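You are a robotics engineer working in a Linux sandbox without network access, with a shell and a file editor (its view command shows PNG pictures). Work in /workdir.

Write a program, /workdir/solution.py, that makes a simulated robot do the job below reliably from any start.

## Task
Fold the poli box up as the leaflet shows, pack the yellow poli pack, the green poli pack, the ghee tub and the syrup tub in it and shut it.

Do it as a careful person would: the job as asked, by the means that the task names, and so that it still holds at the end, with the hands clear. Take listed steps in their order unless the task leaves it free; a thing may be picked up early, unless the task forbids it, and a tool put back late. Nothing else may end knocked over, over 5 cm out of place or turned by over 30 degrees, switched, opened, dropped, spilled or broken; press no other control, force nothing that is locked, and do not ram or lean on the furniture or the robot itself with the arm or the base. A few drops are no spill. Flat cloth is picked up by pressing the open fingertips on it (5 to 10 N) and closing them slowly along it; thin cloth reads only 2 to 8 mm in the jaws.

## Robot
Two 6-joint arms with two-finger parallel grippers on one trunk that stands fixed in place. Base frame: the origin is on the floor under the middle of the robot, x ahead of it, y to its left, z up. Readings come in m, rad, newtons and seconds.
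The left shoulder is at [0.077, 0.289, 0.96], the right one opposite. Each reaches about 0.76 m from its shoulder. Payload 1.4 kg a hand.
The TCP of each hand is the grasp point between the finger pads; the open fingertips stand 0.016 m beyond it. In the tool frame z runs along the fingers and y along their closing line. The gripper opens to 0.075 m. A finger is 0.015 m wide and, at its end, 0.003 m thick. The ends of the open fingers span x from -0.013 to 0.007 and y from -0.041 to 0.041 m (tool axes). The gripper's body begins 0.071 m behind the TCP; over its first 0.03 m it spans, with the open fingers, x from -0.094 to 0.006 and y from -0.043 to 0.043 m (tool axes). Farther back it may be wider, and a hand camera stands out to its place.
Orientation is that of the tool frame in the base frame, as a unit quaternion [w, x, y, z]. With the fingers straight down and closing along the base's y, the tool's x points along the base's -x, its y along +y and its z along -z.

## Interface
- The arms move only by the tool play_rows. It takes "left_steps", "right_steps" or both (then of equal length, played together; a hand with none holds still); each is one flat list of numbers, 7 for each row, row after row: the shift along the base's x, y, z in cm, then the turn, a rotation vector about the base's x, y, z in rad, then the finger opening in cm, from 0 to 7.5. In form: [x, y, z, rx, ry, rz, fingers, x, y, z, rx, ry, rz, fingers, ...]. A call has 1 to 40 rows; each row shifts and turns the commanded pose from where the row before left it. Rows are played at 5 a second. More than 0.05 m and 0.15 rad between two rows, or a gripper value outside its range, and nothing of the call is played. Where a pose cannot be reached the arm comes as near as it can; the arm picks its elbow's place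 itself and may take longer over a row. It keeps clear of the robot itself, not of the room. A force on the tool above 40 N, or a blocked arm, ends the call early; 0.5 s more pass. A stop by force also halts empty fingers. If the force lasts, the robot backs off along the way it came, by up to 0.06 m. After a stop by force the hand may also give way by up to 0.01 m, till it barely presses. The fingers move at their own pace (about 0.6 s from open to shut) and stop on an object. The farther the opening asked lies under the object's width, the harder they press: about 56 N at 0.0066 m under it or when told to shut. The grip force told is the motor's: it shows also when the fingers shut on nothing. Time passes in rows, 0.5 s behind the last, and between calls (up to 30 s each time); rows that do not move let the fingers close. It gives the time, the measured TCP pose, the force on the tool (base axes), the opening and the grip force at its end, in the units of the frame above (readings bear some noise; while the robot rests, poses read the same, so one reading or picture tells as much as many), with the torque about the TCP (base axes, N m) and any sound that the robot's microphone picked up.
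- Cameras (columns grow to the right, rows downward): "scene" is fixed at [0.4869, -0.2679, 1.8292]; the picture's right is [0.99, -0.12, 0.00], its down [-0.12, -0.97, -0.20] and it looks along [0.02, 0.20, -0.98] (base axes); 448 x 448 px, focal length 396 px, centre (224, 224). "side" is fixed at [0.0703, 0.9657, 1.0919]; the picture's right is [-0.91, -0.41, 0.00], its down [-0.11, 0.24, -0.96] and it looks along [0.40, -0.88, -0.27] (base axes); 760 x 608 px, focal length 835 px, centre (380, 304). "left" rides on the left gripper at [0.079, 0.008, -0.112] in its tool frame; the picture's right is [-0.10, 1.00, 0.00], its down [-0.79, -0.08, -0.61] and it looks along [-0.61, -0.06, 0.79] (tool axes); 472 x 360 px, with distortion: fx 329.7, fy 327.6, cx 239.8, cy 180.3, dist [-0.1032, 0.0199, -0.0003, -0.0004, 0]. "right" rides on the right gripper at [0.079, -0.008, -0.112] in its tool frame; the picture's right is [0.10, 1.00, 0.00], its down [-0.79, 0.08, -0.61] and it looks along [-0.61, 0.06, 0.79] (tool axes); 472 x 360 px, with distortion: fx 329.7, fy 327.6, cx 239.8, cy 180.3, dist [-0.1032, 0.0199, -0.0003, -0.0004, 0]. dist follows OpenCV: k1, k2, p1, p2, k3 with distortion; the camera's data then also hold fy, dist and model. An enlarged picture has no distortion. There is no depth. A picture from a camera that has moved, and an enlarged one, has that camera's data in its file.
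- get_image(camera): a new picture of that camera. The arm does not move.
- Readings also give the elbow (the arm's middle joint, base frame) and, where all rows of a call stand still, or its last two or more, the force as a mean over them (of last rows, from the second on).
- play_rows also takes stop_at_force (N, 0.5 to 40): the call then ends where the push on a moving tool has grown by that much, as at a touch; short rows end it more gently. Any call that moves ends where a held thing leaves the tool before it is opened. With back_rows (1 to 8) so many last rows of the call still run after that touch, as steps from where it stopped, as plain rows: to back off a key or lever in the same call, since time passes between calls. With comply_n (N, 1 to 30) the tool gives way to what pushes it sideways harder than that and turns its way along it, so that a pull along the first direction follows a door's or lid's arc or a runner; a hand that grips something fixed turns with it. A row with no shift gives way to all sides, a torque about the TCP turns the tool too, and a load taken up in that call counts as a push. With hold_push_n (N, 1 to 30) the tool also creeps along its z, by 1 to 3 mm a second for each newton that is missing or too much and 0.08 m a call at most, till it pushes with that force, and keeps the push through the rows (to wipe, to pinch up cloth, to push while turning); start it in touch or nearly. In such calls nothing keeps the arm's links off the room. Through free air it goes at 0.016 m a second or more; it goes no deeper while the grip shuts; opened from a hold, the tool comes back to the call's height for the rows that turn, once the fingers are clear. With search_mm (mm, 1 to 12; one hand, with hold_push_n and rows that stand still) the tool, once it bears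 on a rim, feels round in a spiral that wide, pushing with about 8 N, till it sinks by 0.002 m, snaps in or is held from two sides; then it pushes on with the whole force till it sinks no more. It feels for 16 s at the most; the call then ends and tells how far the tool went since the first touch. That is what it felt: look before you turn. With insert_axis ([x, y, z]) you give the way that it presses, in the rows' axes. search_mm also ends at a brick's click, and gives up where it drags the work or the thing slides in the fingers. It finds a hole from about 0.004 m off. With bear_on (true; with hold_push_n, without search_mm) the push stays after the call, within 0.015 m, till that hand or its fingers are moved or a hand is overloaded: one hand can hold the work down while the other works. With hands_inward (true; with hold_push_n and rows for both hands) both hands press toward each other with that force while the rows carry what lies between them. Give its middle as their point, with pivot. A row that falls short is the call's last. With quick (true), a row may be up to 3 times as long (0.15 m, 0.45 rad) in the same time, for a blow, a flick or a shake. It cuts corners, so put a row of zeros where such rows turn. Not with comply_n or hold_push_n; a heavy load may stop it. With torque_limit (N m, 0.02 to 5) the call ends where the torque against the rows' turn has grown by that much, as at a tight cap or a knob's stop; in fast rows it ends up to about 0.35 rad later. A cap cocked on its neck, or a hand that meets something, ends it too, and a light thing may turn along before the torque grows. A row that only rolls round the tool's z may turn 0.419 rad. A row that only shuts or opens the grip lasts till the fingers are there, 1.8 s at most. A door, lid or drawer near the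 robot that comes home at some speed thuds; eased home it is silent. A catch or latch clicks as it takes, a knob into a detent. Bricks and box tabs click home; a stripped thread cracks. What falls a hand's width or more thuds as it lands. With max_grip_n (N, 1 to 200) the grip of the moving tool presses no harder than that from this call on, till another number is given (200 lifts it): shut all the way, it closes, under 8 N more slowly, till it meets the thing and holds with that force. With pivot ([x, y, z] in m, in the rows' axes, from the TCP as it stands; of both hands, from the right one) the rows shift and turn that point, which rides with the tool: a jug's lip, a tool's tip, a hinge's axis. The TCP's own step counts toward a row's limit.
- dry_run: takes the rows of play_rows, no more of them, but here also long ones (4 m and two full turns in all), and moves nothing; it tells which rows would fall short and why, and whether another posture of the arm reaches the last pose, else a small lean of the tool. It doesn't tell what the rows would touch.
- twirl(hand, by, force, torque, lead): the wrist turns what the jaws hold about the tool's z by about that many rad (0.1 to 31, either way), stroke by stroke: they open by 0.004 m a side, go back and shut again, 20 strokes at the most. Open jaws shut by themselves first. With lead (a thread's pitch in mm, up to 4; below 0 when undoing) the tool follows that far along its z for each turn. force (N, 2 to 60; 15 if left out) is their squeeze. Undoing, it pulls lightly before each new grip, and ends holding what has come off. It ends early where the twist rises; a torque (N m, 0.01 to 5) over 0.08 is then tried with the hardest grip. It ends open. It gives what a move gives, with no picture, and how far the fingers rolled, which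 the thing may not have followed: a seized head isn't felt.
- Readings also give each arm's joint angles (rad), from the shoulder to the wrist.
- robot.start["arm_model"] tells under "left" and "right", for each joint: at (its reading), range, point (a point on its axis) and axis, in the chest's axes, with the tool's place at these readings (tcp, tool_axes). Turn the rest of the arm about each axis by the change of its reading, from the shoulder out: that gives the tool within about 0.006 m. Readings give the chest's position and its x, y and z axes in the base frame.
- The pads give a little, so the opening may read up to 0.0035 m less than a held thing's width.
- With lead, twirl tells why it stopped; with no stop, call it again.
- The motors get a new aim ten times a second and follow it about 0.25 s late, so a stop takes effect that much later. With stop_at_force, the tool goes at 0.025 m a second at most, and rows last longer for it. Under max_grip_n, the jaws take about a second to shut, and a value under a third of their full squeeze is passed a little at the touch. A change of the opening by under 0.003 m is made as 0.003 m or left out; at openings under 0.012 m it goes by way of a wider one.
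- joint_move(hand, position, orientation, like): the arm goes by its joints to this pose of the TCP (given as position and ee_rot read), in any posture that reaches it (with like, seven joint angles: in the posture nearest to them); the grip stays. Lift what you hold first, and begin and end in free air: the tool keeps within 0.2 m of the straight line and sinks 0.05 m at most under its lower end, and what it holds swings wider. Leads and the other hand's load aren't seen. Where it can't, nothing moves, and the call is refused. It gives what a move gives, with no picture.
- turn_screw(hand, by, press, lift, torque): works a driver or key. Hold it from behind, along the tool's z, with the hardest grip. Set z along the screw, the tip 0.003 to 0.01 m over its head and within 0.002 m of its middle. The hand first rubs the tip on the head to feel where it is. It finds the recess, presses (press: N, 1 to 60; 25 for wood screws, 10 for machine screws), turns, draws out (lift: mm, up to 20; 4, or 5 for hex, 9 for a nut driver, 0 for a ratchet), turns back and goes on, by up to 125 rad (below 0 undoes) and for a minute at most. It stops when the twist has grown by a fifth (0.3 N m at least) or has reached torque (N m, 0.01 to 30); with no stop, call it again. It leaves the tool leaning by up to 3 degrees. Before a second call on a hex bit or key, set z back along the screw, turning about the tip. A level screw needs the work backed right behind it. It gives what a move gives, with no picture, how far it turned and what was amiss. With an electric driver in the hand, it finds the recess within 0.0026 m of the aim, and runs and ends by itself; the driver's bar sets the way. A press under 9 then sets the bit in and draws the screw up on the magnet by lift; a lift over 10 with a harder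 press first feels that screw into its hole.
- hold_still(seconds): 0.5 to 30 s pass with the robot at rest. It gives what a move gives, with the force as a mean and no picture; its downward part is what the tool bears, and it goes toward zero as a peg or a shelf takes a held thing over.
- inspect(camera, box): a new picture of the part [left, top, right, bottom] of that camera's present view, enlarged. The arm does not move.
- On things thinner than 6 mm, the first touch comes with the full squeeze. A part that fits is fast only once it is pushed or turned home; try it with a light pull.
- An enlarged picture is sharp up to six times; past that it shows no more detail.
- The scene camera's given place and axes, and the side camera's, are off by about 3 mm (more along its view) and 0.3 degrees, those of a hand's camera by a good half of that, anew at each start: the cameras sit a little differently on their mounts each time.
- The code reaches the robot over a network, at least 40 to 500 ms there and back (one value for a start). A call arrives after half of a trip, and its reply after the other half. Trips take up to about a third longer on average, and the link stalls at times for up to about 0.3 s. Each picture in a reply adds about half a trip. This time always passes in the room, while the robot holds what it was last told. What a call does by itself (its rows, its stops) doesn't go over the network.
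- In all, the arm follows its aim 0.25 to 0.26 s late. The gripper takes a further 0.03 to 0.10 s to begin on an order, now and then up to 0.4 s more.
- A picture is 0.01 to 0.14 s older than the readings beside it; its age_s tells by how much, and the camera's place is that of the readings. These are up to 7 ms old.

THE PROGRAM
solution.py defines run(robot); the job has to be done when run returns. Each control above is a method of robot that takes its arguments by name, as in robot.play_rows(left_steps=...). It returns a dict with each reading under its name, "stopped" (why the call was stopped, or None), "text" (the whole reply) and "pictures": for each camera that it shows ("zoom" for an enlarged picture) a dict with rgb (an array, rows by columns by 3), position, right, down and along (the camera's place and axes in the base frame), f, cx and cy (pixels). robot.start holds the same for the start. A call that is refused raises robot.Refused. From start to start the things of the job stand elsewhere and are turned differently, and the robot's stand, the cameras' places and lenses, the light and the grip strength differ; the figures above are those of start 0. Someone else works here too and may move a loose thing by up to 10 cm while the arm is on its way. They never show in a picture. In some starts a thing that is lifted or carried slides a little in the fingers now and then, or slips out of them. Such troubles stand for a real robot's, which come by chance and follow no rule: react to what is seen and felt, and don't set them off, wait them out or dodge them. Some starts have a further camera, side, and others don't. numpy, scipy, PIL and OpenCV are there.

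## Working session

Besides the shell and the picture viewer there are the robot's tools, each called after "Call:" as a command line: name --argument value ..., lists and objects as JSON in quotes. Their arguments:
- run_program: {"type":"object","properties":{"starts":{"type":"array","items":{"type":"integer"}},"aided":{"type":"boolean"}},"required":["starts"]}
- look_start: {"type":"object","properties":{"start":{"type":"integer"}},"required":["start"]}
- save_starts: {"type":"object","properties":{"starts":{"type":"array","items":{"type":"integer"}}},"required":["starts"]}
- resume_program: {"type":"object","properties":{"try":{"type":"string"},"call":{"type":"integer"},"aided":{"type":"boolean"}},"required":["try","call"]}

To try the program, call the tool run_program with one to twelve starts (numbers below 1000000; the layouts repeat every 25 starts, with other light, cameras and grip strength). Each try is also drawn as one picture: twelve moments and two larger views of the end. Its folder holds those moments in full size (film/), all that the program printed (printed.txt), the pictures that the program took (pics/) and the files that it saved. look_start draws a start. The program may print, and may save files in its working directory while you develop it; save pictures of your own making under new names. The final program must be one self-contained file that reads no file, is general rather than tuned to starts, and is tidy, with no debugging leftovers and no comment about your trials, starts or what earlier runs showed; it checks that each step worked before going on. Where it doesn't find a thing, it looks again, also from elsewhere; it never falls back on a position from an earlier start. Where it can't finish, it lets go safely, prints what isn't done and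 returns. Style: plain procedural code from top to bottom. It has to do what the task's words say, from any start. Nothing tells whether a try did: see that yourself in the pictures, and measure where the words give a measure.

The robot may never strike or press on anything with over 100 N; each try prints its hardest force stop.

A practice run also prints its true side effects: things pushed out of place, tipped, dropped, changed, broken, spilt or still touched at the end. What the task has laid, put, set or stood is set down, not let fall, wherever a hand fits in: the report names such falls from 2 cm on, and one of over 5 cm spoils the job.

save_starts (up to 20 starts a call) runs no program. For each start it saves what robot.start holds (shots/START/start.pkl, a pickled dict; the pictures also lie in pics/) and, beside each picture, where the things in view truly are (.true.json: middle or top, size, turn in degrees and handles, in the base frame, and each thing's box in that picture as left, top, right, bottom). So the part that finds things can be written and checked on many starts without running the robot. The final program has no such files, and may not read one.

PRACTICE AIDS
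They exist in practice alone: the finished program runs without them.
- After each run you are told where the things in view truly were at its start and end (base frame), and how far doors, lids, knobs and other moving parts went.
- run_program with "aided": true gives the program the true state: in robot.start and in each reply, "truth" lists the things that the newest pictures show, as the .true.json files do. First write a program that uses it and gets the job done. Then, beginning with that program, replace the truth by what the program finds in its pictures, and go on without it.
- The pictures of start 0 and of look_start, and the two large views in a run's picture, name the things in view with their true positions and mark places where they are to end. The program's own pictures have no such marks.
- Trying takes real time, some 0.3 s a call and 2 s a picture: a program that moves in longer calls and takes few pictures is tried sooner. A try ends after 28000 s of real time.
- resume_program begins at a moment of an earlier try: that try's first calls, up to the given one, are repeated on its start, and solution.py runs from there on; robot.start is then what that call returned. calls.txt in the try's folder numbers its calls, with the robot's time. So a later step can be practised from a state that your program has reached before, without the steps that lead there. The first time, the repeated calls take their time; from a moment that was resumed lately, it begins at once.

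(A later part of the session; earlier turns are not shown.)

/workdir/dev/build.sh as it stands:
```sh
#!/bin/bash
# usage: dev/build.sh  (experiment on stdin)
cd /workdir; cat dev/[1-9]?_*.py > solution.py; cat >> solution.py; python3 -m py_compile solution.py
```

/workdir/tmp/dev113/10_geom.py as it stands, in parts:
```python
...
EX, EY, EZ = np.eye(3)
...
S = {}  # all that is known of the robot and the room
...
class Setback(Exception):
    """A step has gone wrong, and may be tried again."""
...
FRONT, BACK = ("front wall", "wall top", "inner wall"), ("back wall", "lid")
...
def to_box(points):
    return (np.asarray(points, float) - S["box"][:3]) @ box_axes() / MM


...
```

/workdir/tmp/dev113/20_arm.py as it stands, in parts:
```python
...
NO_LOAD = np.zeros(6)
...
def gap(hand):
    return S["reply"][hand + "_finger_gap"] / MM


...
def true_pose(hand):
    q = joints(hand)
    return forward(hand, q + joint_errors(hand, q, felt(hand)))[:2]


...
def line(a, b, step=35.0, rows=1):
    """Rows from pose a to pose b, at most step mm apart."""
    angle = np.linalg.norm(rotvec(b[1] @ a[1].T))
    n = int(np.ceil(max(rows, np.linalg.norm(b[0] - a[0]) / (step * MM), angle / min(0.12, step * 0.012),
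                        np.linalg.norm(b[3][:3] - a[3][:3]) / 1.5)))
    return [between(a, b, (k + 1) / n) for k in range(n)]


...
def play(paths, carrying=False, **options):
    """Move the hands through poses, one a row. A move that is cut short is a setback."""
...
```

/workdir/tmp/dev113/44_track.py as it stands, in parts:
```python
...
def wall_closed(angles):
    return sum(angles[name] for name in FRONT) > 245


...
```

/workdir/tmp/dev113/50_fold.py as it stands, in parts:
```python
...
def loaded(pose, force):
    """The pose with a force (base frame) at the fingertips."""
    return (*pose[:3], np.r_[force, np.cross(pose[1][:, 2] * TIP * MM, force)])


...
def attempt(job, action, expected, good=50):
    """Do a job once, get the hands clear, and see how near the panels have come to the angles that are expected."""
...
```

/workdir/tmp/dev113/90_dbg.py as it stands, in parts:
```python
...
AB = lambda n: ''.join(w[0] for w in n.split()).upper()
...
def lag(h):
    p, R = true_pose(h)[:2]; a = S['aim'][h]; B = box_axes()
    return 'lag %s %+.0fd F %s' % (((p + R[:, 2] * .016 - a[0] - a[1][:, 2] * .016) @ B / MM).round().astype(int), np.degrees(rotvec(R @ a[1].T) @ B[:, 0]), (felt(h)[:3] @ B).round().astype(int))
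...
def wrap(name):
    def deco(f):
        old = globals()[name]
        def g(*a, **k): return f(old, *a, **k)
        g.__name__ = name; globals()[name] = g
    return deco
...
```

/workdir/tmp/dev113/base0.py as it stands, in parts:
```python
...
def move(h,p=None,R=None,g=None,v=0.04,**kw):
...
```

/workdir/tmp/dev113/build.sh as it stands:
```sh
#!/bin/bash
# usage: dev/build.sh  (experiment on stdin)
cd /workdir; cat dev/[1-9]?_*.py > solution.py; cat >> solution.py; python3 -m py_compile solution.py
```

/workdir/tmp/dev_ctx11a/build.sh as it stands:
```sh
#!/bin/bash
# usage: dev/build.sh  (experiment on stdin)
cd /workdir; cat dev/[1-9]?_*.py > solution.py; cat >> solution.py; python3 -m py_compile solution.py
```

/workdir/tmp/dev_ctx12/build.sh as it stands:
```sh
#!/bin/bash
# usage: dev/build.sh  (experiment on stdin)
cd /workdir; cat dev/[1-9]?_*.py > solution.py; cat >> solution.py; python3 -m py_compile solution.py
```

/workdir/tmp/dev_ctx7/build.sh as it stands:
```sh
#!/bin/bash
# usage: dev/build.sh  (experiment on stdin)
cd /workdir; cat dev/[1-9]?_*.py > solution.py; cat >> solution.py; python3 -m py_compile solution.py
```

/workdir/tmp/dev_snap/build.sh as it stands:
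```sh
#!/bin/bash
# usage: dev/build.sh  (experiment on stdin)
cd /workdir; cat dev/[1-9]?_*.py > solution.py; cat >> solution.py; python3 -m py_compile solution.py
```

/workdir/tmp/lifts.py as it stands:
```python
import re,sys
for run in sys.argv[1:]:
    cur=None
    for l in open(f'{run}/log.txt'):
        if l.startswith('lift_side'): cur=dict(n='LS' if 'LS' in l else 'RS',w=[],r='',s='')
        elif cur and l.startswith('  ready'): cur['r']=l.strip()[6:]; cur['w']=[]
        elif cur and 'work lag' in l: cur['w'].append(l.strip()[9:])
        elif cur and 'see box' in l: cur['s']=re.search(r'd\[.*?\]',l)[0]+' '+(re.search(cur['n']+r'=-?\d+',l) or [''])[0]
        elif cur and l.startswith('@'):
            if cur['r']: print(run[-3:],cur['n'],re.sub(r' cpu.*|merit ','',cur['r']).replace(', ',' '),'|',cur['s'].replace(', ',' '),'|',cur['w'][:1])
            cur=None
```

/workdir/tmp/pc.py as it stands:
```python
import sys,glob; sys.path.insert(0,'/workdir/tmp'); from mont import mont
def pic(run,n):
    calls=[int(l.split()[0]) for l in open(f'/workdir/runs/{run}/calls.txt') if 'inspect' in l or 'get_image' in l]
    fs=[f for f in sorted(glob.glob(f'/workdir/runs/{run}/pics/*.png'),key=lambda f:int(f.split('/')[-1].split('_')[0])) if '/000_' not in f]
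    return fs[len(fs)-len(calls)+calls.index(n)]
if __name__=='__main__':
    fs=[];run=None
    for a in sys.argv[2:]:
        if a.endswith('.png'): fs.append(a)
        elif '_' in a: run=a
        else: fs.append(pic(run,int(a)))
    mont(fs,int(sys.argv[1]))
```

```bash
cd /workdir; cat dev/60_pack.py; grep -n 'fold the lid\|== pack' runs/119_start150/log.txt; sed -n '/== pack/,/#400/p' runs/119_start150/log.txt | cut -c1-200; grep '^@' runs/119_start150/log.txt | tail -3
```

```text
# ---------------------------------------------------------------- packing

GRIP_HEIGHT = 10.0  # of the fingertips above the bottom of what they hold
TILTS = (-25, -14, 0, 14, 28)


def pick_options(name, hands=HANDS):
    half, options = GOODS[name][0], []
    for tilt in TILTS:
        for yaw, sway in [(y, s) for y in (0, 180) for s in (-9, 0, 9)] if half is PACK else [(y, 0) for y in range(0, 360, 30)]:
            axes = turn(EZ, yaw) @ turn(EX, sway) @ turn(EY, tilt) @ DOWN
            grip = on_thing(S["goods"][name], EZ * GRIP_HEIGHT, axes, 2 * half[1] + 20)
            options += [(abs(tilt) / 4 + abs(sway), hand, [raised(grip, 95), grip], tilt) for hand in hands]
    return options


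def goal(name, quarter):
    """Where a thing is to lie, with the rows in the box turned by so many right angles. The front stays free for the flap."""
    return np.r_[to_world(turn(EZ, 90 * quarter) @ [*GOODS[name][1], CARD] + EY * 9), S["box"][3] + quarter * np.pi / 2]


def place_options(name, quarters, hands=HANDS, tilts=TILTS):
    half, options = GOODS[name][0], []
    for tilt in tilts:
        for quarter in quarters:
            for yaw in (0, 180) if half is PACK else (90, 270):
                axes = turn(EZ, yaw) @ turn(EY, max(tilt, -18)) @ DOWN
                grip = on_thing(goal(name, quarter), EZ * GRIP_HEIGHT, axes, 2 * half[1] + 7)
                options += [(0, hand, [raised(grip, 95), grip], (tilt, quarter)) for hand in hands]
    return options


def others(name):
    return [solid(pose, GOODS[k][0]) for k, pose in S["goods"].items() if k != name]


def pack_plan(name):
    """The merit of the best way to take a thing and lay it in the box, and the two options."""
    picks, places = rank(pick_options(name), panels() + others(name), enough=10), rank(place_options(name, S["quarters"]), panels(), enough=4)
    pairs = [(a[0] + b[0], a[1], b[1]) for a in picks for b in places if a[1][1] == b[1][1] and a[1][3] == b[1][3][0]]
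    return max(pairs, key=lambda pair: pair[0], default=(-np.inf, None, None))


def bring_together(names):
    """Slide the box and the tray to where one hand can take the things of these names from the one to the other."""
    def picking(trays, hand):
        merits = np.array([rough_merits(pick_options(k, [hand]), S["tray"], trays, [], others(k), 10) if carrier(k) == "tray"
                           else np.zeros(len(trays)) for k in names])
        return merits[0] + np.maximum(merits[1:], -12).sum(0) / 2

    boxes, box_ways, box_route = ways("box")
    boxes, box_ways = np.vstack([S["box"], boxes[::3]]), np.r_[0, box_ways[::3] + 0.15]
    trays, tray_ways, _ = ways("tray", np.full(PLAN[3:], 900.0))
    some = (np.arange(len(trays)) % 3 == 0) | (tray_ways < 0.1)
    index = tuple(np.round((trays - S["tray"])[:, [0, 1, 3]] / GRID[[0, 1, 3]]).astype(int).T + 30)
    low, c, s = shape_of("box"), np.cos(trays[:, 3]), np.sin(trays[:, 3])
    best = (-np.inf, None, None)
    for hand in HANDS:
        placing = np.max([np.min([rough_merits(place_options(k, [quarter], [hand], (-14, 0)), S["box"], boxes, [], panels(), 4)
                                  for k in names], 0) for quarter in S["quarters"]], 0) * 2 - 15 * box_ways
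        taking = np.full(len(trays), -np.inf)
        taking[some] = picking(trays[some], hand) - 15 * tray_ways[some]
        for k in spread(boxes, placing, 250):
            if placing[k] + taking.max() + 5 > best[0]:
                x, y, _ = np.moveaxis(to_world(low[low[:, 2] < 45], boxes[k])[:, None] - trays[:, :3], -1, 0) / MM
                gaps = np.maximum(np.abs(x * c + y * s) - TRAY[0], np.abs(y * c - x * s) - TRAY[1]).min(0)
                free = np.zeros((61, 61, 61), bool)
                free[index], free[29:32, 29:32, 29:32] = gaps > 12, True
                labels = ndimage.label(free, np.ones((3, 3, 3)))[0]
                total = np.where(labels[index] == labels[30, 30, 30], placing[k] + taking + np.minimum(gaps, 40) / 8, -np.inf)
                best = max(best, (total.max(), boxes[k], hand), key=lambda entry: entry[0])
    if best[1] is None:
        raise Setback("no hand can reach both the box and the " + names[0])
    slide("box", box_route(best[1]))
    trays, lengths, route = ways("tray")
    start, best, merits = S["tray"], (pack_plan(names[0])[0], S["tray"]), picking(trays, best[2]) - 15 * lengths
    for k in spread(trays, merits, 25):
        shift("tray", trays[k])
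        merit = pack_plan(names[0])[0]
        shift("tray", start)
        if merit > best[0] + 2:
            best = merit, trays[k]
        if best[0] > 2:
            break
    slide("tray", route(best[1]))


def pack_one(name, pick, place):
    hand, start = pick[1], S["goods"][name]

    def held():
        return abs(gap(hand) - 2 * GOODS[name][0][1]) < 6

    def lay(above, grip):
        travel(hand, shut(above), 100, carrying=True)
        move(hand, shut(grip), step=6, carrying=True)
        play({hand: [grip] * 3}, max_grip_n=200)

    travel(hand, pick[2][0])
    if not measure(name, corrected(hand_picture(hand)), 0.016, 8):
        raise Setback("the " + name + " is not where it was")
    above, grip = (carried(pose, start, S["goods"][name]) for pose in pick[2])
    move(hand, above, grip, step=8)
    play({hand: [shut(grip)] * 7}, max_grip_n=12)
    if held():
        move(hand, shut(above), step=10, carrying=True)
    if not held():
        raise Setback("the " + name + " is not in the hand")
    try:
        lay(*place[2])
    except Setback:
        if held():
            lay(above, grip)
        else:
            S["goods"][name] = np.r_[S["aim"][hand][0][:2], S["goods"][name][2:]]
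        raise
    S["goods"][name], S["quarters"] = goal(name, place[3][1]), [place[3][1]]
    move(hand, place[2][0], step=8)
    park(hand)


def in_place(name):
    off = S["goods"][name] - goal(name, S["quarters"][0])
    return np.linalg.norm(off[:2]) < 0.016 and (GOODS[name][0] is TUB or abs(np.sin(off[3])) < 0.2)


def pack_goods():
    for name in GOODS:
        for _ in range(6):
            pick = place = None
            try:
                look_at("tray")
                look_at(name)
                if pack_plan(name)[0] < 0:
                    bring_together([k for k in GOODS if k not in S["packed"]])
                    look_at(name)
                _, pick, place = pack_plan(name)
                if pick:
                    pack_one(name, pick, place)
            except Setback as reason:
                blame(pick, place)
                recover(reason)
            look_at("box")
            look_at(name)
            if in_place(name):
                break
        if carrier(name) != "box":
            raise Trouble("the " + name + " is not packed")
        S["packed"].append(name)
85:== fold the lid
113:@372 stage fold the lid t=1309 real=1024
114:== pack the goods
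== pack the goods
    see tray #373 q1.00  d[0, 1, 0]
    see YPP #374 q1.00  d[-2, 1, 0] err[0, 3, 0]
  slide box [440, 69, 18] -> [340, 89, -112]
    see box #384 q0.92  d[-1, 2, 0] err[0, 2, 0] 
    see box #394 q0.95  d[2, -5, 0] err[0, 3, -1] 
  slide tray [679, -282, 104] -> None
setback: there is no way to slide the tray
    see tray #395 q1.00  d[0, 0, 0]
    see box #396 q0.95  d[0, 0, 0] err[0, 2, -1] 
    see YPP #397 q1.00  d[0, 0, 0] err[-1, 3, 0]
    see tray #398 q1.00  d[0, 0, 0]
    see YPP #399 q1.00  d[0, 1, 0] err[0, 3, 0]
  slide box [342, 84, -112] -> [342, 84, -112]
  slide tray [679, -282, 104] -> None
setback: there is no way to slide the tray
    see tray #400 q1.00  d[0, 0, 0]
@348 done t=1225 real=933
@372 done t=1309 real=1024
@372 stage fold the lid t=1309 real=1024
```

```bash
cd /workdir; sed -n '/== lock/,$p' runs/119_start151/log.txt | grep -v 'hardest press' | cut -c1-220; sed -n 60,195p dev/55_fold2.py
```

```text
== lock the front wall
pinch_and_turn FW=20
  slide box [375, 27, 30] -> [455, 67, 30]
    see box #247 q1.00  d[-2, -1, 0] err[-3, -1, 0] 
  ready [453, 66, 30] merit 69 r c0 [-92, -25, 23] t24 r108 None cpu 7
    see box #258 q1.00  d[-1, -2, 0] err[-3, -1, 0] FW=24
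@258 done t=952 real=705
roll_wall FW=90 WT=90 IW=90
  ready [452, 64, 30] merit 59 r c7 [6, -160, 64] t26 r-4 l c3 [0, 35, 6] t21 r40 cpu 0
      work lag [-4  0 40] +0d F [ 13  -1 -24]
   >> 268 move/_/g/close_wall ['stopped in row 6 (right hand): the force on the tool passed its limit at 40 N (the readings are from after the stop); the commanded pose is now the me']
setback: stopped in row 6 (right hand): the force on the tool passed its limit at 40 N (the readings are from after the stop); the commanded pose is now the measured one
    see tray #279 q1.00  d[1, 0, 0]
    see box #280 q0.99  d[0, 0, 0] err[-3, 0, 0] FW=54 WT=44 IW=45
@280 done t=1020 real=754
roll_wall FW=90 WT=90 IW=90
  ready [452, 65, 30] merit 56 r c4 [-18, -79, 45] t17 r1 l c9 [0, 70, 7] t35 r-7 cpu 0
      work lag [-6  2 28] +0d F [ -2  -3 -20]
   >> 288 close_wall/roll_wall/attempt/_ ['stopped in row 1 (right hand): the held thing left the tool; the commanded pose is now the measured one']
    see box #295 q0.99  d[9, -9, 0] err[-3, 0, 0] FW=49 WT=51 IW=53
@295 done t=1078 real=795
roll_wall FW=90 WT=90 IW=90
  ready [461, 56, 30] merit 56 r c4 [-18, -81, 44] t17 r0 l c9 [0, 70, 7] t35 r-6 cpu 0
      work lag [-11   0  -1] +1d F [  2  -2 -11]
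   >> 305 travel/park/attempt/_ ['stopped in row 5 (left hand): the force on the tool passed its limit at 40 N (the readings are from after the stop); the commanded pose is now the mea']
setback: stopped in row 5 (left hand): the force on the tool passed its limit at 40 N (the readings are from after the stop); the commanded pose is now the measured one
    see tray #316 q1.00  d[0, 0, 0]
    see box #317 q0.99  d[0, 2, 0] err[-3, -1, 0] FW=49 WT=50 IW=53
@317 done t=1144 real=842
roll_wall FW=90 WT=90 IW=90
  slide box [461, 57, 30] -> [441, 37, 30]
    see box #327 q0.99  d[1, 2, 0] err[-4, -1, 0] 
  ready [442, 39, 30] merit 60 r c4 [-18, -81, 44] t17 r0 l c6 [0, 55, 6] t21 r40 cpu 5
      work lag [-11   1  -2] +1d F [ -7  -2 -11]
    see box #339 q0.99  d[-14, 9, -1] err[-3, -1, -1] FW=48 WT=50 IW=53
@339 done t=1227 real=905
roll_wall FW=90 WT=90 IW=90
  ready [428, 48, 29] merit 60 r c1 [-20, -82, 44] t14 r-1 l c6 [0, 55, 6] t21 r40 cpu 0
   >> 345 work/_/g/roll_wall ['stopped in row 32 (right hand): the held thing left the tool; the commanded pose is now the measured one']
      work lag [-3 -1  0] -1d F [  6  -3 -10]
    see box #354 q0.99  d[-15, 10, 0] err[-4, 0, 0] FW=48 WT=51 IW=51
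@354 done t=1283 real=945
roll_wall FW=90 WT=90 IW=90
  ready [413, 58, 29] merit 61 r c1 [-20, -82, 44] t14 r0 l c6 [0, 55, 6] t21 r40 cpu 0
   >> 360 work/_/g/roll_wall ['stopped in row 33 (right hand): the held thing left the tool; the commanded pose is now the measured one']
      work lag [ -4 -10  -1] -2d F [ -1  -2 -11]
    see box #369 q0.99  d[-10, 5, 0] err[-3, 0, 0] FW=48 WT=52 IW=51
@369 done t=1340 real=986
roll_wall FW=90 WT=90 IW=90
  ready [404, 63, 29] merit 58 r c1 [-20, -82, 44] t14 r1 l c6 [0, 55, 6] t21 r39 cpu 0
   >> 375 work/_/g/roll_wall ['stopped in row 33 (right hand): the held thing left the tool; the commanded pose is now the measured one']
      work lag [-4  0  0] -1d F [-11  -4 -11]
    see box #384 q0.99  d[-16, 11, 0] err[-3, 0, 0] FW=48 WT=52 IW=51
@384 done t=1396 real=1030
roll_wall FW=90 WT=90 IW=90
  ready [388, 74, 29] merit 56 r c3 [2, -82, 44] t17 r6 l c5 [-25, 35, 6] t21 r81 cpu 0
   >> 390 work/_/g/roll_wall ['stopped in row 33 (right hand): the held thing left the tool; the commanded pose is now the measured one']
      work lag [-8 -7  0] -2d F [ -3  -3 -11]
    see box #400 q0.98  d[-17, 11, -1] err[-3, 0, 0] FW=48 WT=51 IW=52
@400 done t=1456 real=1068
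roll_wall FW=90 WT=90 IW=90
  ready [371, 85, 28] merit 52 r c1 [-20, -82, 44] t14 r7 l c4 [0, 35, 6] t21 r81 cpu 0
   >> 406 work/_/g/roll_wall ['stopped in row 32 (right hand): the held thing left the tool; the commanded pose is now the measured one']
      work lag [-4  1 -1] +0d F [ -1  -3 -10]
    see box #416 q0.99  d[-18, 13, 0] err[-3, 0, 0] FW=49 WT=49 IW=53
@416 done t=1516 real=1111
Stopped, as the front wall's tabs are not home - not done: lock the front wall, fold the lid, pack the goods, shut the box
  slide tray [373, -315, -11] -> [413, -175, 9]
    see tray #426 q1.00  d[1, 3, 0]
END 426 real 1124 LS=88 RS=86 LFE=89 RFE=89 LBE=91 RBE=78 FW=49 WT=49 IW=53
        held = pinching(name, (sx * 113, sy * y), 90 + sx * (90 - sy * lean), flip, opening, back, base=tilt)
        return exerting(held, (0, sy * 96.5, 0), -EZ * (3.5 - sy) * share, -EX * 0.3 * sy * share)

    return ([pose(0, 30, 50), pose(0, 30), pose(0)], [pose(a, share=1) for a in np.linspace(0, end, 11)[1:]],
            [pose(a, share=max(0.0, a / end * 2 - 1)) for a in np.linspace(end, 0, 11)[1:]], [pose(0, 30), pose(0, 30, 50)])


def tilt_job(wall, end):
    works = []
    for name in SIDES:
        for y in (-10, 25, 45, 65):
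            for flip in (-1, 1):
                for lean in (0, 12, 24, 35, 46, 58):
                    come, fold, back, go = strokes = tilt_stroke(name, y, lean, flip, end)
                    keys = come[:2] + fold[1::2] + back[4:5] + go
                    works += [(abs(lean - abs(end) / 2) / 8, hand, keys, strokes) for hand in HANDS]
    rest = {wall: springs_back_to(abs(end) - 5)}
    states = [{}, {}] + [{"base": a, wall: abs(a)} for a in np.r_[np.linspace(0, end, 6)[1:], end / 2]] + [rest, rest]
    return works, sweeping(states, SIDES), None, [], *states[2::2]


def wall_end(x, front, top, inner):
    """A point on the free edge of the inner wall, the wall's normal and the way out along it."""
    R, t = panel_frames({**S["angles"], "front wall": front, "wall top": top, "inner wall": inner})["inner wall"]
    return R @ [x, -198, 0] + t, R[:, 2], -R[:, 1]


def wall_roll_stroke(x, upright):
    """The inner finger takes the wall up and rolls it over, while the outer one comes down behind it and backs it up."""
    need = TORQUE * 180
    front, top, inner = (S["angles"][name] for name in ("front wall", "wall top", "inner wall"))

    def pose(front, top, inner, lever=np.inf, push=0.0, off=0.0):
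        total = front + top + inner
        axes = turn(EX, np.interp(total, (190, 255), (15, 0))) @ upright
        end, normal, out = wall_end(x, front, top, inner)
        margin = min(np.interp(total, (150, 190), (19, 11)), end[2] - 3)
        tip = end - margin * (out if total > 90 else EZ) - 1.5 * (normal if total > 90 else EY) - EY * off
        opening = max(0.0, (tip[1] + 96.5 + np.interp(total, (190, 230), (5, 0))) / abs(axes[1, 1]))
        force = normal * need / (lever - margin * (total > 90)) - out * push - EZ * np.interp(total, (205, 240), (0, 9))
        at = pad_corner(axes, np.sign(upright[1, 1]), opening + 3) - EZ * 1.5
        backing = max(0.0, (1.25 * need + np.cross(tip - [x, -96.5, 1.5], force)[0]) / 45) * (total > 190)
        pose = tool(tip, axes, opening, at, force)
        return (*pose[:3], pose[3] + tool(tip, axes, opening, at + axes.T @ ([x, -98, 46] - tip), EY * backing)[3])

    def behind(angle, push, off=0.0):
        """If the wall is rolled already, the outer finger puts it upright."""
        axes, R = turn(EX, 15) @ upright, turn(EX, -angle)
        corner = R @ [x, -48, -1.5] + [0, -96.5 - off, 1.5]
        return tool(corner, axes, 70, (0, -35 * np.sign(upright[1, 1]), TIP - 10), R[:, 2] * push * need / 48)

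    if front + top + inner > 100:
        stroke = [behind(front, 0, 14)] + [behind(front + (90 - front) * s, s) for s in np.linspace(0, 1, 6)]
        top, inner = min(top, 70), min(inner, 55)
        stroke.append(displaced(pose(90, top, inner), EZ * 0.01))
    else:
        stroke = [pose(front, top, inner, off=14), pose(front, top, inner, push=2.5)]
        stroke += [pose(a, top + 7, inner + 6, 100, np.interp(a, (20, 60), (3, 1))) for a in np.linspace(front + 13, 90, 6)]
    stroke += [pose(90, a, inner + 11, 59, 2) for a in np.linspace(top + 15, 90, 6)]
    return stroke + [pose(90, 90, a, 46.5) for a in np.linspace(inner + 24, 76, 6)]


def wall_job():
    works = []
    for x in (-20, 0, 20):
        for flip in (-1, 1):
            for lean in (-35, -22, -10, 0, 10, 22, 35):
                poses = wall_roll_stroke(x, turn(EY, lean) @ facing(EY, flip))
                works += [(abs(lean) / 3 + abs(x) / 20, hand, [*poses[:7:3], *poses[7::3]], poses) for hand in HANDS]
    places = [(abs(x) / 30 + max(0, y - 30) / 8, x, y) for x in (-50, -25, 0, 25, 50) for y in (10, 35, 55, 70)]
    return works, panels((*FRONT, "left front ear", "right front ear")), holds_at(places, 14, (0, -3, 0)), panels()


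def seat_job():
    works = []
    for flip in (-1, 1):
        for lean in (-30, -15, 0, 15, 30):
            axes = turn(EX, lean) @ facing(EX, flip)
            poses = [tool((0, -92, z + abs(lean) / 12), axes, 70, force=-EZ * force) for z, force in ((72, 0), (52, 0), (51, 24))]
            works += [(abs(lean) / 2, hand, poses, poses) for hand in HANDS]
    return works, panels(FRONT)


def squeeze_job():
    works = []
    for flip in (-1, 1):
        for lean in (-30, -15, 0, 15, 30):
            poses = [tool((0, -92, z), turn(EY, lean) @ facing(EY, flip), 40, force=-EZ * force) for z, force in ((75, 0), (14, 0), (14, 8))]
            works += [(abs(lean) / 3, hand, poses, poses) for hand in HANDS]
    return works, panels((*FRONT, "left front ear", "right front ear"))


def close_wall(hand, pose):
    """Squeeze the rolled wall, with less and less load on the tabs, and bear on them again so that they catch in the slots."""
    p, R, _, load = pose
    for held, force in ((load, 40), (NO_LOAD, 200), (loaded(pose, EZ * 3)[3], 200)):
        if gap(hand) > 11:
            move(hand, (p, R, 0.0, held), rows=7, max_grip_n=force)
            play({hand: [(p, R, 0.0, held)] * 3})
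    if not 6 < gap(hand) < 12:
        raise Setback("the front wall has not closed")
    move(hand, (p, R, 0.0, load), (p, R, 15.0, load), (p, R, 30.0, NO_LOAD), rows=3, max_grip_n=200)


def roll_wall(hand, stroke, hold):
    take_hold(hold)
    travel(hand, stroke[0], 70)
    work(hand, stroke[1:], hold)
    close_wall(hand, stroke[-1])


def squeeze_wall(hand, poses, hold):
    travel(hand, poses[0], 80, "box")
    move(hand, poses[1], step=8)
    close_wall(hand, poses[2])


def press_down(hand, poses, hold):
    travel(hand, poses[0], 80, "box")
    move(hand, *poses[1:], *poses[1::-1], step=5)


def fold_front():
    pressed = False
    for _ in range(10):
        if sum(S["angles"][name] for name in FRONT) < 12:
            attempt(lambda: tilt_job("front wall", -55), pinch_and_turn, {"front wall": 20.0})
        elif not wall_closed(S["angles"]):
            attempt(wall_job, roll_wall, dict.fromkeys(FRONT, 90.0))
            pressed = False
        else:
            attempt(*((squeeze_job, squeeze_wall) if pressed else (seat_job, press_down)), dict.fromkeys(FRONT, 90.0))
            pressed = not pressed
            if S["clicks"] >= 2 and pressed and wall_closed(S["angles"]):
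                return
    raise Trouble("the front wall's tabs are not home")
```

```bash
cd /workdir; python3 tmp/pc.py 3 119_start151 258 280 295 317 339 416; sed -n '/== fold up/,/== lock/p' runs/119_start151/log.txt | grep -v 'hardest press' | grep 'see box\|^[a-z]' | cut -c1-150 | tail -22
```

```text
lift_side RS=88 RFE=-15 RBE=-15
    see box #83 q1.00  d[-10, -11, 0] err[-3, 0, 0] RS=85 RFE=-11 RBE=-8
lift_side RS=88 RFE=-15 RBE=-15
setback: stopped in row 20 (right hand): the force on the tool passed its limit at 40 N (the readings are from after the stop); the commanded pose is 
    see box #101 q1.00  d[-5, -1, 1] err[-3, 0, 0] RS=85 RFE=-12 RBE=-7
pry 
    see box #111 q1.00  d[-3, -1, 0] err[-3, 0, 0] 
    see box #119 q1.00  d[-2, -1, 0] err[-3, -1, 0] 
lift_side LS=88 LFE=-15 LBE=-15
    see box #139 q1.00  d[-2, 4, 0] err[-3, 0, 0] 
    see box #152 q1.00  d[-10, -10, 0] err[-3, 0, -1] LS=87 LFE=-16 LBE=-10
roll_and_hold LBE=86
    see box #167 q0.99  d[1, -1, 0] err[-3, -1, 0] LBE=91
roll_and_hold RFE=86
    see box #182 q0.99  d[0, 0, 0] err[-3, -1, 0] RFE=54
roll_and_hold LFE=86
    see box #192 q1.00  d[3, -1, -1] err[-3, 0, 0] 
    see box #207 q1.00  d[-1, 0, 0] err[-3, -1, 0] LFE=90
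roll_and_hold RBE=86
    see box #222 q0.99  d[2, -9, 5] err[-3, 0, 0] RS=80 RBE=79
roll_and_hold RFE=86
    see box #237 q1.00  d[0, 0, 0] err[-3, 0, 0] RS=84 RFE=90
```

View /workdir/tmp/a.png

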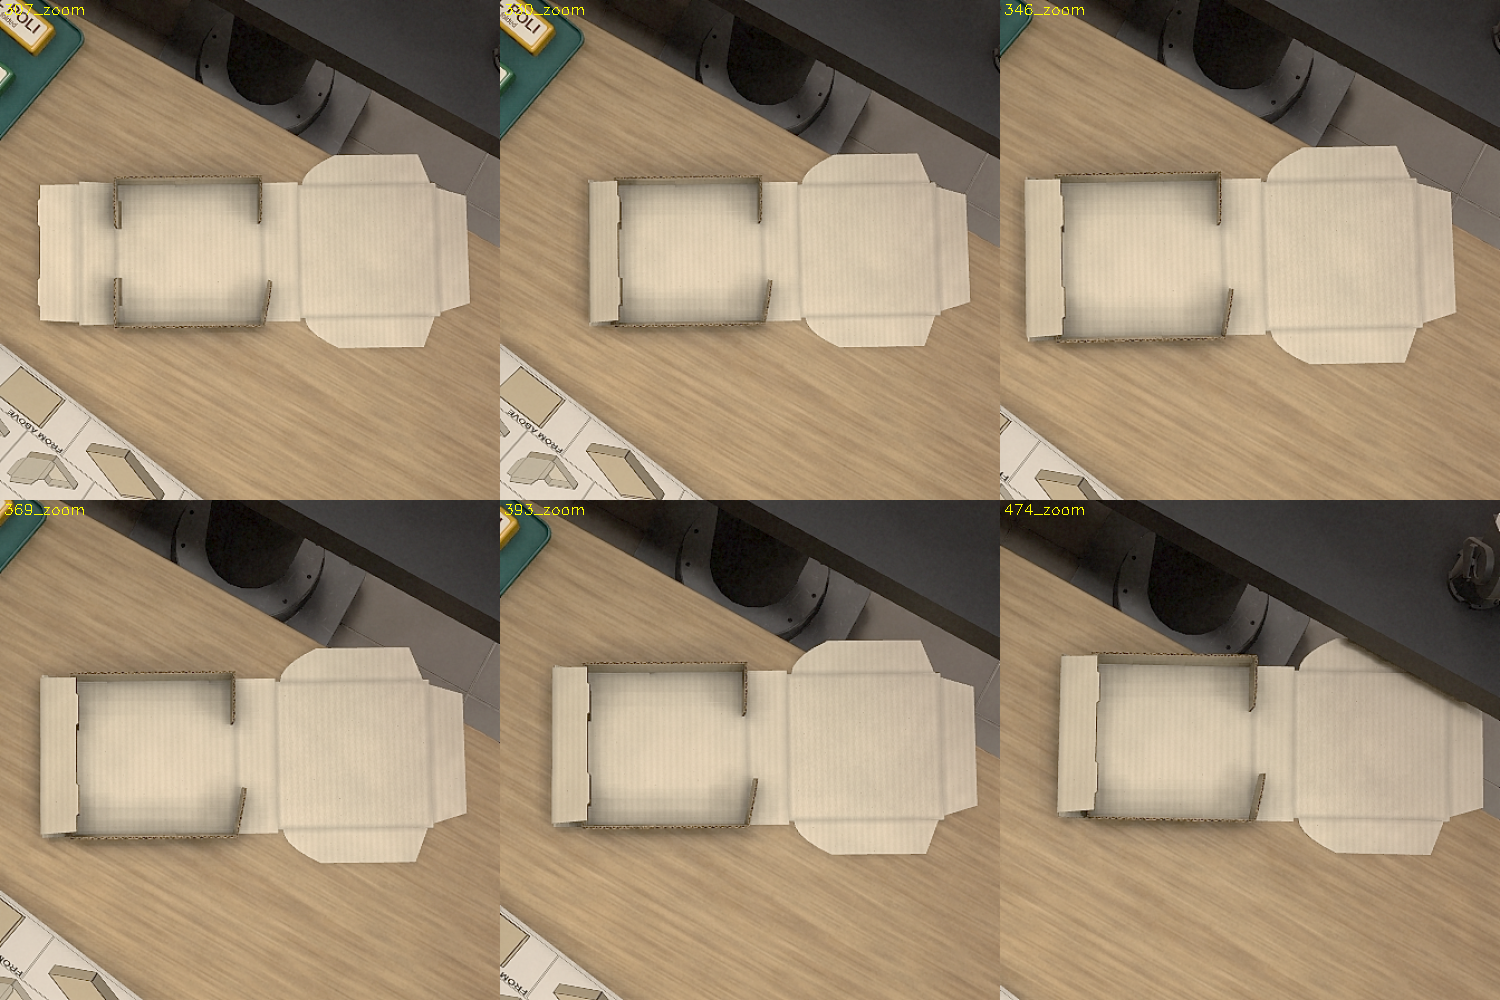

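```bash
cd /workdir; cat tmp/PW; cat > tmp/x9.py <<'E'
def pk(tag, hand, hold=None):
    r = S['reply']; T = S['robot'].get_image(camera=hand).get('truth', []); now = {AB(t['name'][9:]): round(t['now']) for t in T if 'now' in t}
    b = [t for t in T if t['name'] == 'poli box']; p, R = true_pose(hand)
    tips = [to_box(p + R @ [0, s * gap(hand) / 2000, .016]).round().astype(int).tolist()[1:] for s in (-1, 1)]
    print('  pk', tag, '#%d' % S['robot'].n, 'gap %.0f f %.0f' % (gap(hand), r[hand + '_finger_force']), lag(hand), 'tips', tips, ' '.join('%s=%s' % (k, now.get(k)) for k in ('FW', 'WT', 'IW', 'LS', 'RS', 'LFE', 'RFE')),
          b and (to_box(np.array(b[0]['centre'])).round().astype(int).tolist(), round((b[0]['yaw'] - np.degrees(S['box'][3]) + 90) % 180 - 90)))
@wrap('work')
def _(f, hand, poses, hold, step=5.0):
    for k, pose in enumerate(poses):
        path = line(S["aim"][hand], pose, step)
        held = [loaded(hold[2][0], -hold[3][1] * q[3][:3] * [1, 1, 0] - EZ * hold[3][0]) for q in path]
        play({hand: path, hold[1]: held})
        if k >= len(poses) - 13 or k % 2: pk('%d' % (k + 1), hand)
def close_wall(hand, pose):
    p, R, _, load = pose
    for held, force in ((load, 40), (NO_LOAD, 200), (loaded(pose, EZ * 3)[3], 200)):
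        if gap(hand) > 11:
            move(hand, (p, R, 0.0, held), rows=7, max_grip_n=force)
            play({hand: [(p, R, 0.0, held)] * 3}); pk('squeeze', hand)
    if not 6 < gap(hand) < 12:
        raise Setback("the front wall has not closed")
    for q in (p, R, 0.0, load), (p, R, 15.0, load), (p, R, 30.0, NO_LOAD):
        move(hand, q, rows=3, max_grip_n=200); pk('open', hand)
def run(robot):
    sys.stdout = open('log.txt', 'w', buffering=1)
    load(robot, PATH)
    try:
        for _ in range(N):
            attempt(wall_job, roll_wall, dict.fromkeys(FRONT, 90.0))
            if wall_closed(S['angles']): break
    except Exception: traceback.print_exc(file=sys.stdout)
E
(echo "PATH='/workdir/runs/119_start151/state_258.pkz'; N=3"; cat tmp/x9.py) | dev/build.sh
```

```text
#!/bin/bash
grep -v 'hardest press\|work lag' $1 | sed 's/ [LR]BE=[0-9]*//g; s/ \(BW\|L\|LF\|LLW\|RLW\)=[-0-9]*//g; s/  */ /g' | cut -c1-220
```

Call:
resume_program --try "119_start151" --call 258 --aided true

```text
start 151: the program ran to its end; ended at 1040 s after 54 calls; force stops 1, the hardest at 40 N; side effects: poli tray was pushed out of place; picture: runs/120_start151/film.png
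truly, at the start (base frame, m): poli box middle [0.407, 0.157, 0.741], turned 7.0 degrees; poli pack middle [0.328, -0.183, 0.757], turned 98.0 degrees; poli box inside top [0.407, 0.159, 0.743], turned 7.0 degrees; poli pack middle [0.407, -0.172, 0.757], turned 98.0 degrees; ghee tub middle [0.498, -0.205, 0.759], turned 98.0 degrees; syrup tub middle [0.485, -0.116, 0.759], turned 98.0 degrees; order tray middle [0.412, -0.171, 0.746], turned 98.0 degrees; poli box left side middle [0.292, 0.143, 0.741], turned to 0.0 degrees (shut 90.0, open 0.0); poli box left front ear middle [0.308, 0.021, 0.741], turned to -0.0 degrees (shut 90.0, open 0.0); poli box left back ear middle [0.277, 0.262, 0.741], turned to 0.0 degrees (shut 90.0, open 0.0); poli box front wall middle [0.422, 0.038, 0.741], turned to -0.0 degrees (shut 90.0, open 0.0); poli box inner wall middle [0.429, -0.016, 0.741], turned to 0.0 degrees (shut 90.0, open 0.0); poli box back wall middle [0.392, 0.277, 0.741], turned to -0.0 degrees (shut 90.0, open 0.0); poli box wall top middle [0.426, 0.01, 0.741], turned to -0.0 degrees (shut 90.0, open 0.0); poli box right side middle [0.522, 0.172, 0.741], turned to 0.0 degrees (shut 90.0, open 0.0); poli box right front ear middle [0.537, 0.05, 0.741], turned to -0.0 degrees (shut 90.0, open 0.0)
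truly, at the end (base frame, m): poli box middle [0.441, 0.073, 0.741], turned 29.0 degrees; poli pack middle [0.294, -0.297, 0.757], turned 79.0 degrees; poli box inside top [0.44, 0.075, 0.743], turned 29.0 degrees; poli pack middle [0.373, -0.313, 0.757], turned 79.0 degrees; ghee tub middle [0.448, -0.373, 0.759], turned 79.0 degrees; syrup tub middle [0.464, -0.284, 0.759], turned 79.0 degrees
truly, parts that move: poli box left side turns from 90 (shut) to 0 (open) degrees: 0 at the start, 0 to 147.2 on the way, 88.7 at the end; poli box left front ear turns from 90 (shut) to 0 (open) degrees: -0 at the start, -30.5 to 157.9 on the way, 89.6 at the end; poli box left back ear turns from 90 (shut) to 0 (open) degrees: 0 at the start, -27.8 to 157.5 on the way, 91.1 at the end; poli box front wall turns from 90 (shut) to 0 (open) degrees: -0 at the start, -0.6 to 91.3 on the way, 89.5 at the end; poli box inner wall turns from 90 (shut) to 0 (open) degrees: 0 at the start, 0 to 108.7 on the way, 101.2 at the end; poli box back wall turns from 90 (shut) to 0 (open) degrees: -0 at the start, -6.4 to 0.6 on the way, 0.1 at the end; poli box wall top turns from 90 (shut) to 0 (open) degrees: -0 at the start, -0.2 to 98.4 on the way, 77.8 at the end; poli box right side turns from 90 (shut) to 0 (open) degrees: 0 at the start, 0 to 145.4 on the way, 88.6 at the end
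```

```bash
cd /workdir; cut -c1-200 runs/120_start151/log.txt | sed 's/, / /g'
```

```text
roll_wall FW=90 WT=90 IW=90
  ready [452 64 30] merit 59 r c7 [6 -160 64] t26 r-4 l c3 [0 35 6] t21 r40 cpu 0
  pk 2 #266 gap 0 f 44 lag [-6  8  0] +2d F [-3  4 -1] tips [[-166 51] [-166 51]] FW=42 WT=4 IW=3 LS=88 RS=85 LFE=90 RFE=90 ([3 -1 1] 0)
  pk 4 #269 gap 0 f 44 lag [-5  9 -2] +2d F [4 2 1] tips [[-136 71] [-136 71]] FW=60 WT=7 IW=6 LS=88 RS=85 LFE=90 RFE=90 ([3 -1 1] 0)
  pk 6 #272 gap 0 f 44 lag [-4 10 -6] +2d F [2 2 1] tips [[-99 78] [-99 78]] FW=87 WT=6 IW=4 LS=88 RS=85 LFE=90 RFE=90 ([3 -1 1] 0)
  pk 7 #274 gap 9 f 0 lag [-5  1 -7] +1d F [1 3 0] tips [[-102 75] [-93 78]] FW=91 WT=7 IW=5 LS=88 RS=85 LFE=91 RFE=91 ([3 -1 1] 0)
  pk 8 #276 gap 17 f 0 lag [-4 -1 -5] +0d F [-1  6 -4] tips [[-105 73] [-88 77]] FW=91 WT=13 IW=9 LS=88 RS=85 LFE=101 RFE=98 ([3 -1 1] 0)
  pk 9 #278 gap 25 f 0 lag [-4 -6 -4] -0d F [ 7  5 -5] tips [[-109 69] [-85 75]] FW=91 WT=21 IW=12 LS=87 RS=85 LFE=107 RFE=101 ([3 -1 1] 0)
  pk 10 #280 gap 32 f 0 lag [-4 -6 -3] -1d F [ 3  4 -7] tips [[-110 62] [-78 70]] FW=91 WT=40 IW=12 LS=87 RS=85 LFE=108 RFE=102 ([3 -1 1] 0)
  pk 11 #282 gap 39 f 0 lag [-4 -9 -5] -1d F [ 0  2 -7] tips [[-112 52] [-74 61]] FW=91 WT=66 IW=11 LS=87 RS=84 LFE=105 RFE=100 ([3 -1 1] 0)
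  pk 12 #284 gap 46 f 0 lag [ -5 -13  -1] -2d F [ 7  0 -7] tips [[-117 45] [-72 55]] FW=91 WT=81 IW=11 LS=88 RS=88 LFE=98 RFE=99 ([3 -1 1] 0)
  pk 13 #286 gap 48 f 0 lag [-2 -6  8] -1d F [ 9  3 -8] tips [[-109 42] [-62 53]] FW=91 WT=82 IW=14 LS=89 RS=89 LFE=98 RFE=99 ([3 -1 1] 0)
  pk 14 #288 gap 44 f 1 lag [ -5   3 -10] +0d F [ 1  0 -5] tips [[-98 19] [-55 28]] FW=91 WT=98 IW=28 LS=91 RS=91 LFE=93 RFE=93 ([3 -1 1] 0)
  pk 15 #290 gap 39 f 1 lag [-10  -2 -22] -1d F [-2 -2 -3] tips [[-101 5] [-63 11]] FW=90 WT=98 IW=46 LS=91 RS=91 LFE=92 RFE=92 ([3 -1 1] 0)
  pk 16 #292 gap 35 f 0 lag [-10  -3 -19] -2d F [ 2 -4 -6] tips [[-101 5] [-67 8]] FW=90 WT=98 IW=50 LS=91 RS=91 LFE=91 RFE=91 ([3 -1 1] 0)
  pk 17 #294 gap 32 f 4 lag [-10  -2 -14] -1d F [ 4 -4 -9] tips [[-100 5] [-69 7]] FW=90 WT=98 IW=54 LS=91 RS=91 LFE=91 RFE=90 ([3 -1 1] 0)
   >> 295 _/g/roll_wall/attempt ['stopped in row 2 (right hand): the held thing left the tool; the commanded pose is now the measured one']
  pk 18 #296 gap 27 f 2 lag [0 0 0] +0d F [-1  0  0] tips [[-102 8] [-75 9]] FW=88 WT=85 IW=72 LS=90 RS=90 LFE=90 RFE=90 ([4 -3 2] 0)
  pk 19 #298 gap 23 f 15 lag [-9 -4 -1] -0d F [ -4  -2 -12] tips [[-103 6] [-80 6]] FW=89 WT=86 IW=77 LS=89 RS=89 LFE=90 RFE=90 ([4 -3 1] 0)
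  pk squeeze #301 gap 9 f 32 lag [ -8 -11   0] -2d F [ -4  -1 -12] tips [[-103 8] [-94 8]] FW=90 WT=72 IW=109 LS=89 RS=89 LFE=90 RFE=90 ([4 -3 1] 0)
  pk open #303 gap 9 f 58 lag [ -8 -10   0] -2d F [ -4  -2 -12] tips [[-102 8] [-93 8]] FW=90 WT=72 IW=108 LS=89 RS=89 LFE=90 RFE=90 ([4 -3 1] 0)
  pk open #305 gap 15 f 0 lag [ -8 -14   0] -3d F [ -7  -2 -12] tips [[-109 8] [-94 7]] FW=90 WT=74 IW=106 LS=89 RS=89 LFE=90 RFE=90 ([4 -3 1] 0)
  pk open #307 gap 30 f 0 lag [ 0 -9  2] -2d F [ 1  0 -1] tips [[-111 10] [-81 9]] FW=90 WT=77 IW=102 LS=89 RS=89 LFE=90 RFE=90 ([4 -3 1] 0)
    see box #312 q0.99  d[-15 8 -1] err[-4 -1 0] RS=87 FW=90 WT=90 IW=90
@312 done t=1039 real=555
```

```bash
cd /workdir; sed -n '/== fold up/,/#101/p' runs/119_start151/log.txt | cut -c1-170; python3 tmp/lifts.py runs/119_start* | sort -k2,2 -s | cut -c1-150; grep -B4 'setback: stopped' runs/119_start15[49]/log.txt | cut -c1-170
```

```text
== fold up the sides
pry 
  slide box [404, 157, 7] -> [364, 157, 7]
      drag lag [10 -2  0] -0d F [-7  2 -9]
    see box #62 q1.00  d[16, 1, -1] err[-3, 0, -1] 
  ready [380, 158, 6] merit 55 l c8 [112, 6, 3] t15 r-57 None cpu 1
    see box #70 q1.00  d[0, 0, 0] err[-3, 0, -1] 
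@70 done t=241 real=197
lift_side RS=88 RFE=-15 RBE=-15
  ready [381, 158, 6] merit 38 l c11 [100, 30, 23] t33 r92 r c5 [-15, -20, 7] t35 r36 cpu 1
      work lag [1 0 5] -0d F [ -2  -1 -20]
      work lag [ 2  2 -2] +0d F [-1 -1  1]
    see box #83 q1.00  d[-10, -11, 0] err[-3, 0, 0] RS=85 RFE=-11 RBE=-8
@83 done t=320 real=253
lift_side RS=88 RFE=-15 RBE=-15
  ready [371, 147, 6] merit 43 l c12 [52, 65, 33] t30 r87 r c4 [-15, -20, 6] t21 r84 cpu 0
   >> 89 work/_/g/lift_side ['stopped in row 20 (right hand): the force on the tool passed its limit at 40 N (the readings are from after the stop); the commanded pose is
setback: stopped in row 20 (right hand): the force on the tool passed its limit at 40 N (the readings are from after the stop); the commanded pose is now the measured one
    see tray #100 q1.00  d[0, 0, 0]
    see box #101 q1.00  d[-5, -1, 1] err[-3, 0, 0] RS=85 RFE=-12 RBE=-7
148 LS [420 99 34] 31 r c11 [-100 40 23] t33 r95 l c7 [15 85 7] t35 r72 | d[-8 7 1] LS=95 | ['[ 6  0 10] +1d F [ 13   0 -17]']
149 LS [394 75 36] 37 r c6 [-100 -29 22] t21 r87 l c17 [55 20 6] t21 r33 | d[7 8 4] LS=13 | ['[-2 -8 -4] -3d F [ 11  -1 -15]']
149 LS [410 71 38] 31 r c11 [-97 -30 23] t33 r74 l c5 [15 20 7] t35 r33 | d[-11 10 1] LS=85 | ['[ 0  2 11] -0d F [  1   0 -18]']
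150 LS [403 78 47] 19 r c11 [-100 40 23] t33 r76 l c8 [35 85 6] t21 r81 | d[-8 6 1] LS=96 | ['[ 1  0 10] -0d F [ 13  -2 -18]']
151 LS [379 28 -43] 29 l c12 [-100 65 23] t33 r46 r c5 [15 20 7] t35 r35 | d[-10 -10 0] LS=87 | ['[ 1 -1  8] -1d F [ -7  -7 -17]']
152 LS [385 147 28] 31 r c10 [-100 5 23] t33 r109 l c7 [15 55 7] t35 r70 | d[2 16 7] LS=14 | ['[-51  -9   5] -3d F [ 10   2 -21]']
152 LS [406 84 34] 30 r c11 [-96 40 23] t33 r95 l c7 [15 85 7] t35 r71 | d[-10 8 1] LS=94 | ['[-4  2  9] +0d F [ 15   0 -18]']
153 LS [492 45 112] 16 r c11 [-100 30 23] t33 r8 l c6 [35 -20 6] t21 r35 | d[-7 6 1] LS=95 | ['[ 2 -4 10] -1d F [  1   2 -18]']
154 LS [443 97 8] 28 r c12 [-100 -65 23] t33 r115 l c4 [15 -20 6] t21 r35 | d[0 0 0] LS=69 | []
154 LS [470 109 13] 43 r c11 [-62 -30 36] t30 r110 l c4 [15 55 6] t21 r-6 | d[-2 2 1] LS=84 | ['[-8 -1  6] -0d F [  2   0 -18]']
154 LS [357 215 -17] 35 l c11 [-53 -40 33] t30 r68 r c7 [35 -85 6] t21 r-6 | d[-2 -4 -1] LS=94 | ['[-10   1   5] +1d F [  4  -1 -20]']
155 LS [393 129 39] 27 r c11 [-100 40 23] t33 r96 l c10 [35 85 7] t35 r70 | d[-8 7 1] LS=94 | ['[10  0 10] +1d F [  0   1 -17]']
156 LS [390 178 30] -inf r c10 [-100 5 23] t33 r110 l c7 [15 55 7] t35 r71 | d[-11 5 0] LS=90 | ['[ 4  6 11] +1d F [  4   0 -17]']
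157 LS [384 -140 12] 17 r c11 [-100 -30 23] t33 r68 l c4 [15 20 6] t21 r37 | d[-1 6 1] LS=85 | ['[ 3  1 12] +1d F [  0   2 -21]']
158 LS [392 -109 -19] 41 l c12 [-100 65 23] t33 r105 r c6 [35 20 6] t21 r33 | d[9 -8 -5] LS=15 | ['[-14   8  -4] +3d F [  7  -1 -17]']
158 LS [483 -61 -16] 35 l c10 [-98 -5 23] t33 r106 r c4 [15 -85 6] t21 r-6 | d[-3 -3 -2] LS=92 | ['[ 1 -1  9] -0d F [  6   0 -18]']
159 LS [376 133 197] 33 l c12 [-100 -65 23] t33 r99 r c7 [35 -20 7] t35 r36 | d[0 0 0] LS=65 | []
159 LS [349 115 203] 44 l c5 [-65 6 35] t15 r-39 r c7 [15 85 7] t35 r77 | d[0 0 0] LS=87 | ['[-1 -3  4] -1d F [  2   1 -18]']
148 RS [307 173 67] 29 l c1 [99 -35 20] t14 r-20 r c20 [-55 -55 7] t35 r78 | d[-6 -13 -2] RS=95 | ['[ 1 -2  7] -1d F [ -3  -5 -19]']
149 RS [400 83 40] -inf l c6 [100 29 22] t21 r-34 r c8 [-35 -20 7] t35 r78 | d[-9 -13 -2] RS=96 | ['[-1 -1  6] -0d F [ -1  -4 -19]']
150 RS [374 93 49] 45 l c10 [100 -5 23] t33 r-21 r c9 [-35 -55 7] t35 r78 | d[-9 -12 -1] RS=94 | ['[1 1 6] +0d F [ -2  -4 -22]']
151 RS [381 158 6] 38 l c11 [100 30 23] t33 r92 r c5 [-15 -20 7] t35 r36 | d[-10 -11 0] RS=85 | ['[1 0 5] -0d F [ -2  -1 -20]']
151 RS [371 147 6] 43 l c12 [52 65 33] t30 r87 r c4 [-15 -20 6] t21 r84 | d[-5 -1 1] RS=85 | []
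152 RS [360 83 41] 38 l c10 [100 -5 23] t33 r-28 r c9 [-35 -55 7] t35 r77 | d[-10 -13 -2] RS=95 | ['[-1  0  5] +0d F [ -2  -2 -20]']
153 RS [400 216 34] 29 l c5 [100 -6 22] t21 r-54 r c9 [-35 -55 7] t35 r80 | d[-8 -14 -2] RS=95 | ['[2 1 6] +0d F [ -1  -3 -20]']
154 RS [353 150 14] 40 l c11 [100 30 23] t33 r99 r c5 [-15 -20 7] t35 r35 | d[-10 -14 -1] RS=86 | ['[ 2 -1  7] -1d F [  1  -1 -24]']
155 RS [306 164 52] -24 l c1 [99 -35 20] t15 r-28 r c21 [-55 -85 7] t35 r78 | d[-8 -17 -3] RS=95 | ['[-1 -3  5] -1d F [ -2  -3 -18]']
156 RS [400 192 31] 31 l c5 [100 -6 22] t21 r-53 r c9 [-35 -55 7] t35 r80 | d[-9 -13 -1] RS=95 | ['[ 4 -2  5] -0d F [ -2   0 -17]']
157 RS [336 -153 2] -inf r c11 [100 40 23] t33 r97 l c7 [-15 85 7] t35 r78 | d[-10 14 0] RS=95 | ['[4 0 6] +0d F [ -3   2 -20]']
158 RS [400 -117 -24] 30 r c6 [100 -29 22] t21 r-53 l c8 [-35 20 7] t35 r78 | d[-13 15 -2] RS=95 | ['[ 1 -2  7] -0d F [  1   4 -20]']
159 RS [428 159 48] 11 l c0 [99 0 20] t14 r-35 r c7 [-35 20 7] t35 r-85 | d[-13 -19 -1] RS=95 | ['[-1  0  6] +0d F [ -3   2 -18]']
runs/119_start154/log.txt-    see box #93 q1.00  d[1, 24, -2] err[7, 0, 0] 
runs/119_start154/log.txt-    see box #94 q1.00  d[0, 0, 0] err[7, 0, 0] 
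runs/119_start154/log.txt-  ready [443, 97, 8] merit 28 r c12 [-100, -65, 23] t33 r115 l c4 [15, -20, 6] t21 r35 cpu 8
runs/119_start154/log.txt-   >> 101 work/_/g/lift_side ['stopped in row 37 (left hand): the force on the tool passed its limit at 40 N (the readings are from after the st
runs/119_start154/log.txt:setback: stopped in row 37 (left hand): the force on the tool passed its limit at 40 N (the readings are from after the stop); the commanded pos
--
runs/119_start159/log.txt-    see box #131 q1.00  d[0, 2, 0] err[-2, 3, 1] tilt1 
runs/119_start159/log.txt-    see box #141 q1.00  d[3, -3, 0] err[-3, 2, 0] 
runs/119_start159/log.txt-  ready [376, 133, 197] merit 33 l c12 [-100, -65, 23] t33 r99 r c7 [35, -20, 7] t35 r36 cpu 15
runs/119_start159/log.txt-   >> 147 work/_/g/lift_side ['stopped in row 31 (right hand): the force on the tool passed its limit at 40 N (the readings are from after the s
runs/119_start159/log.txt:setback: stopped in row 31 (right hand): the force on the tool passed its limit at 40 N (the readings are from after the stop); the commanded po
```

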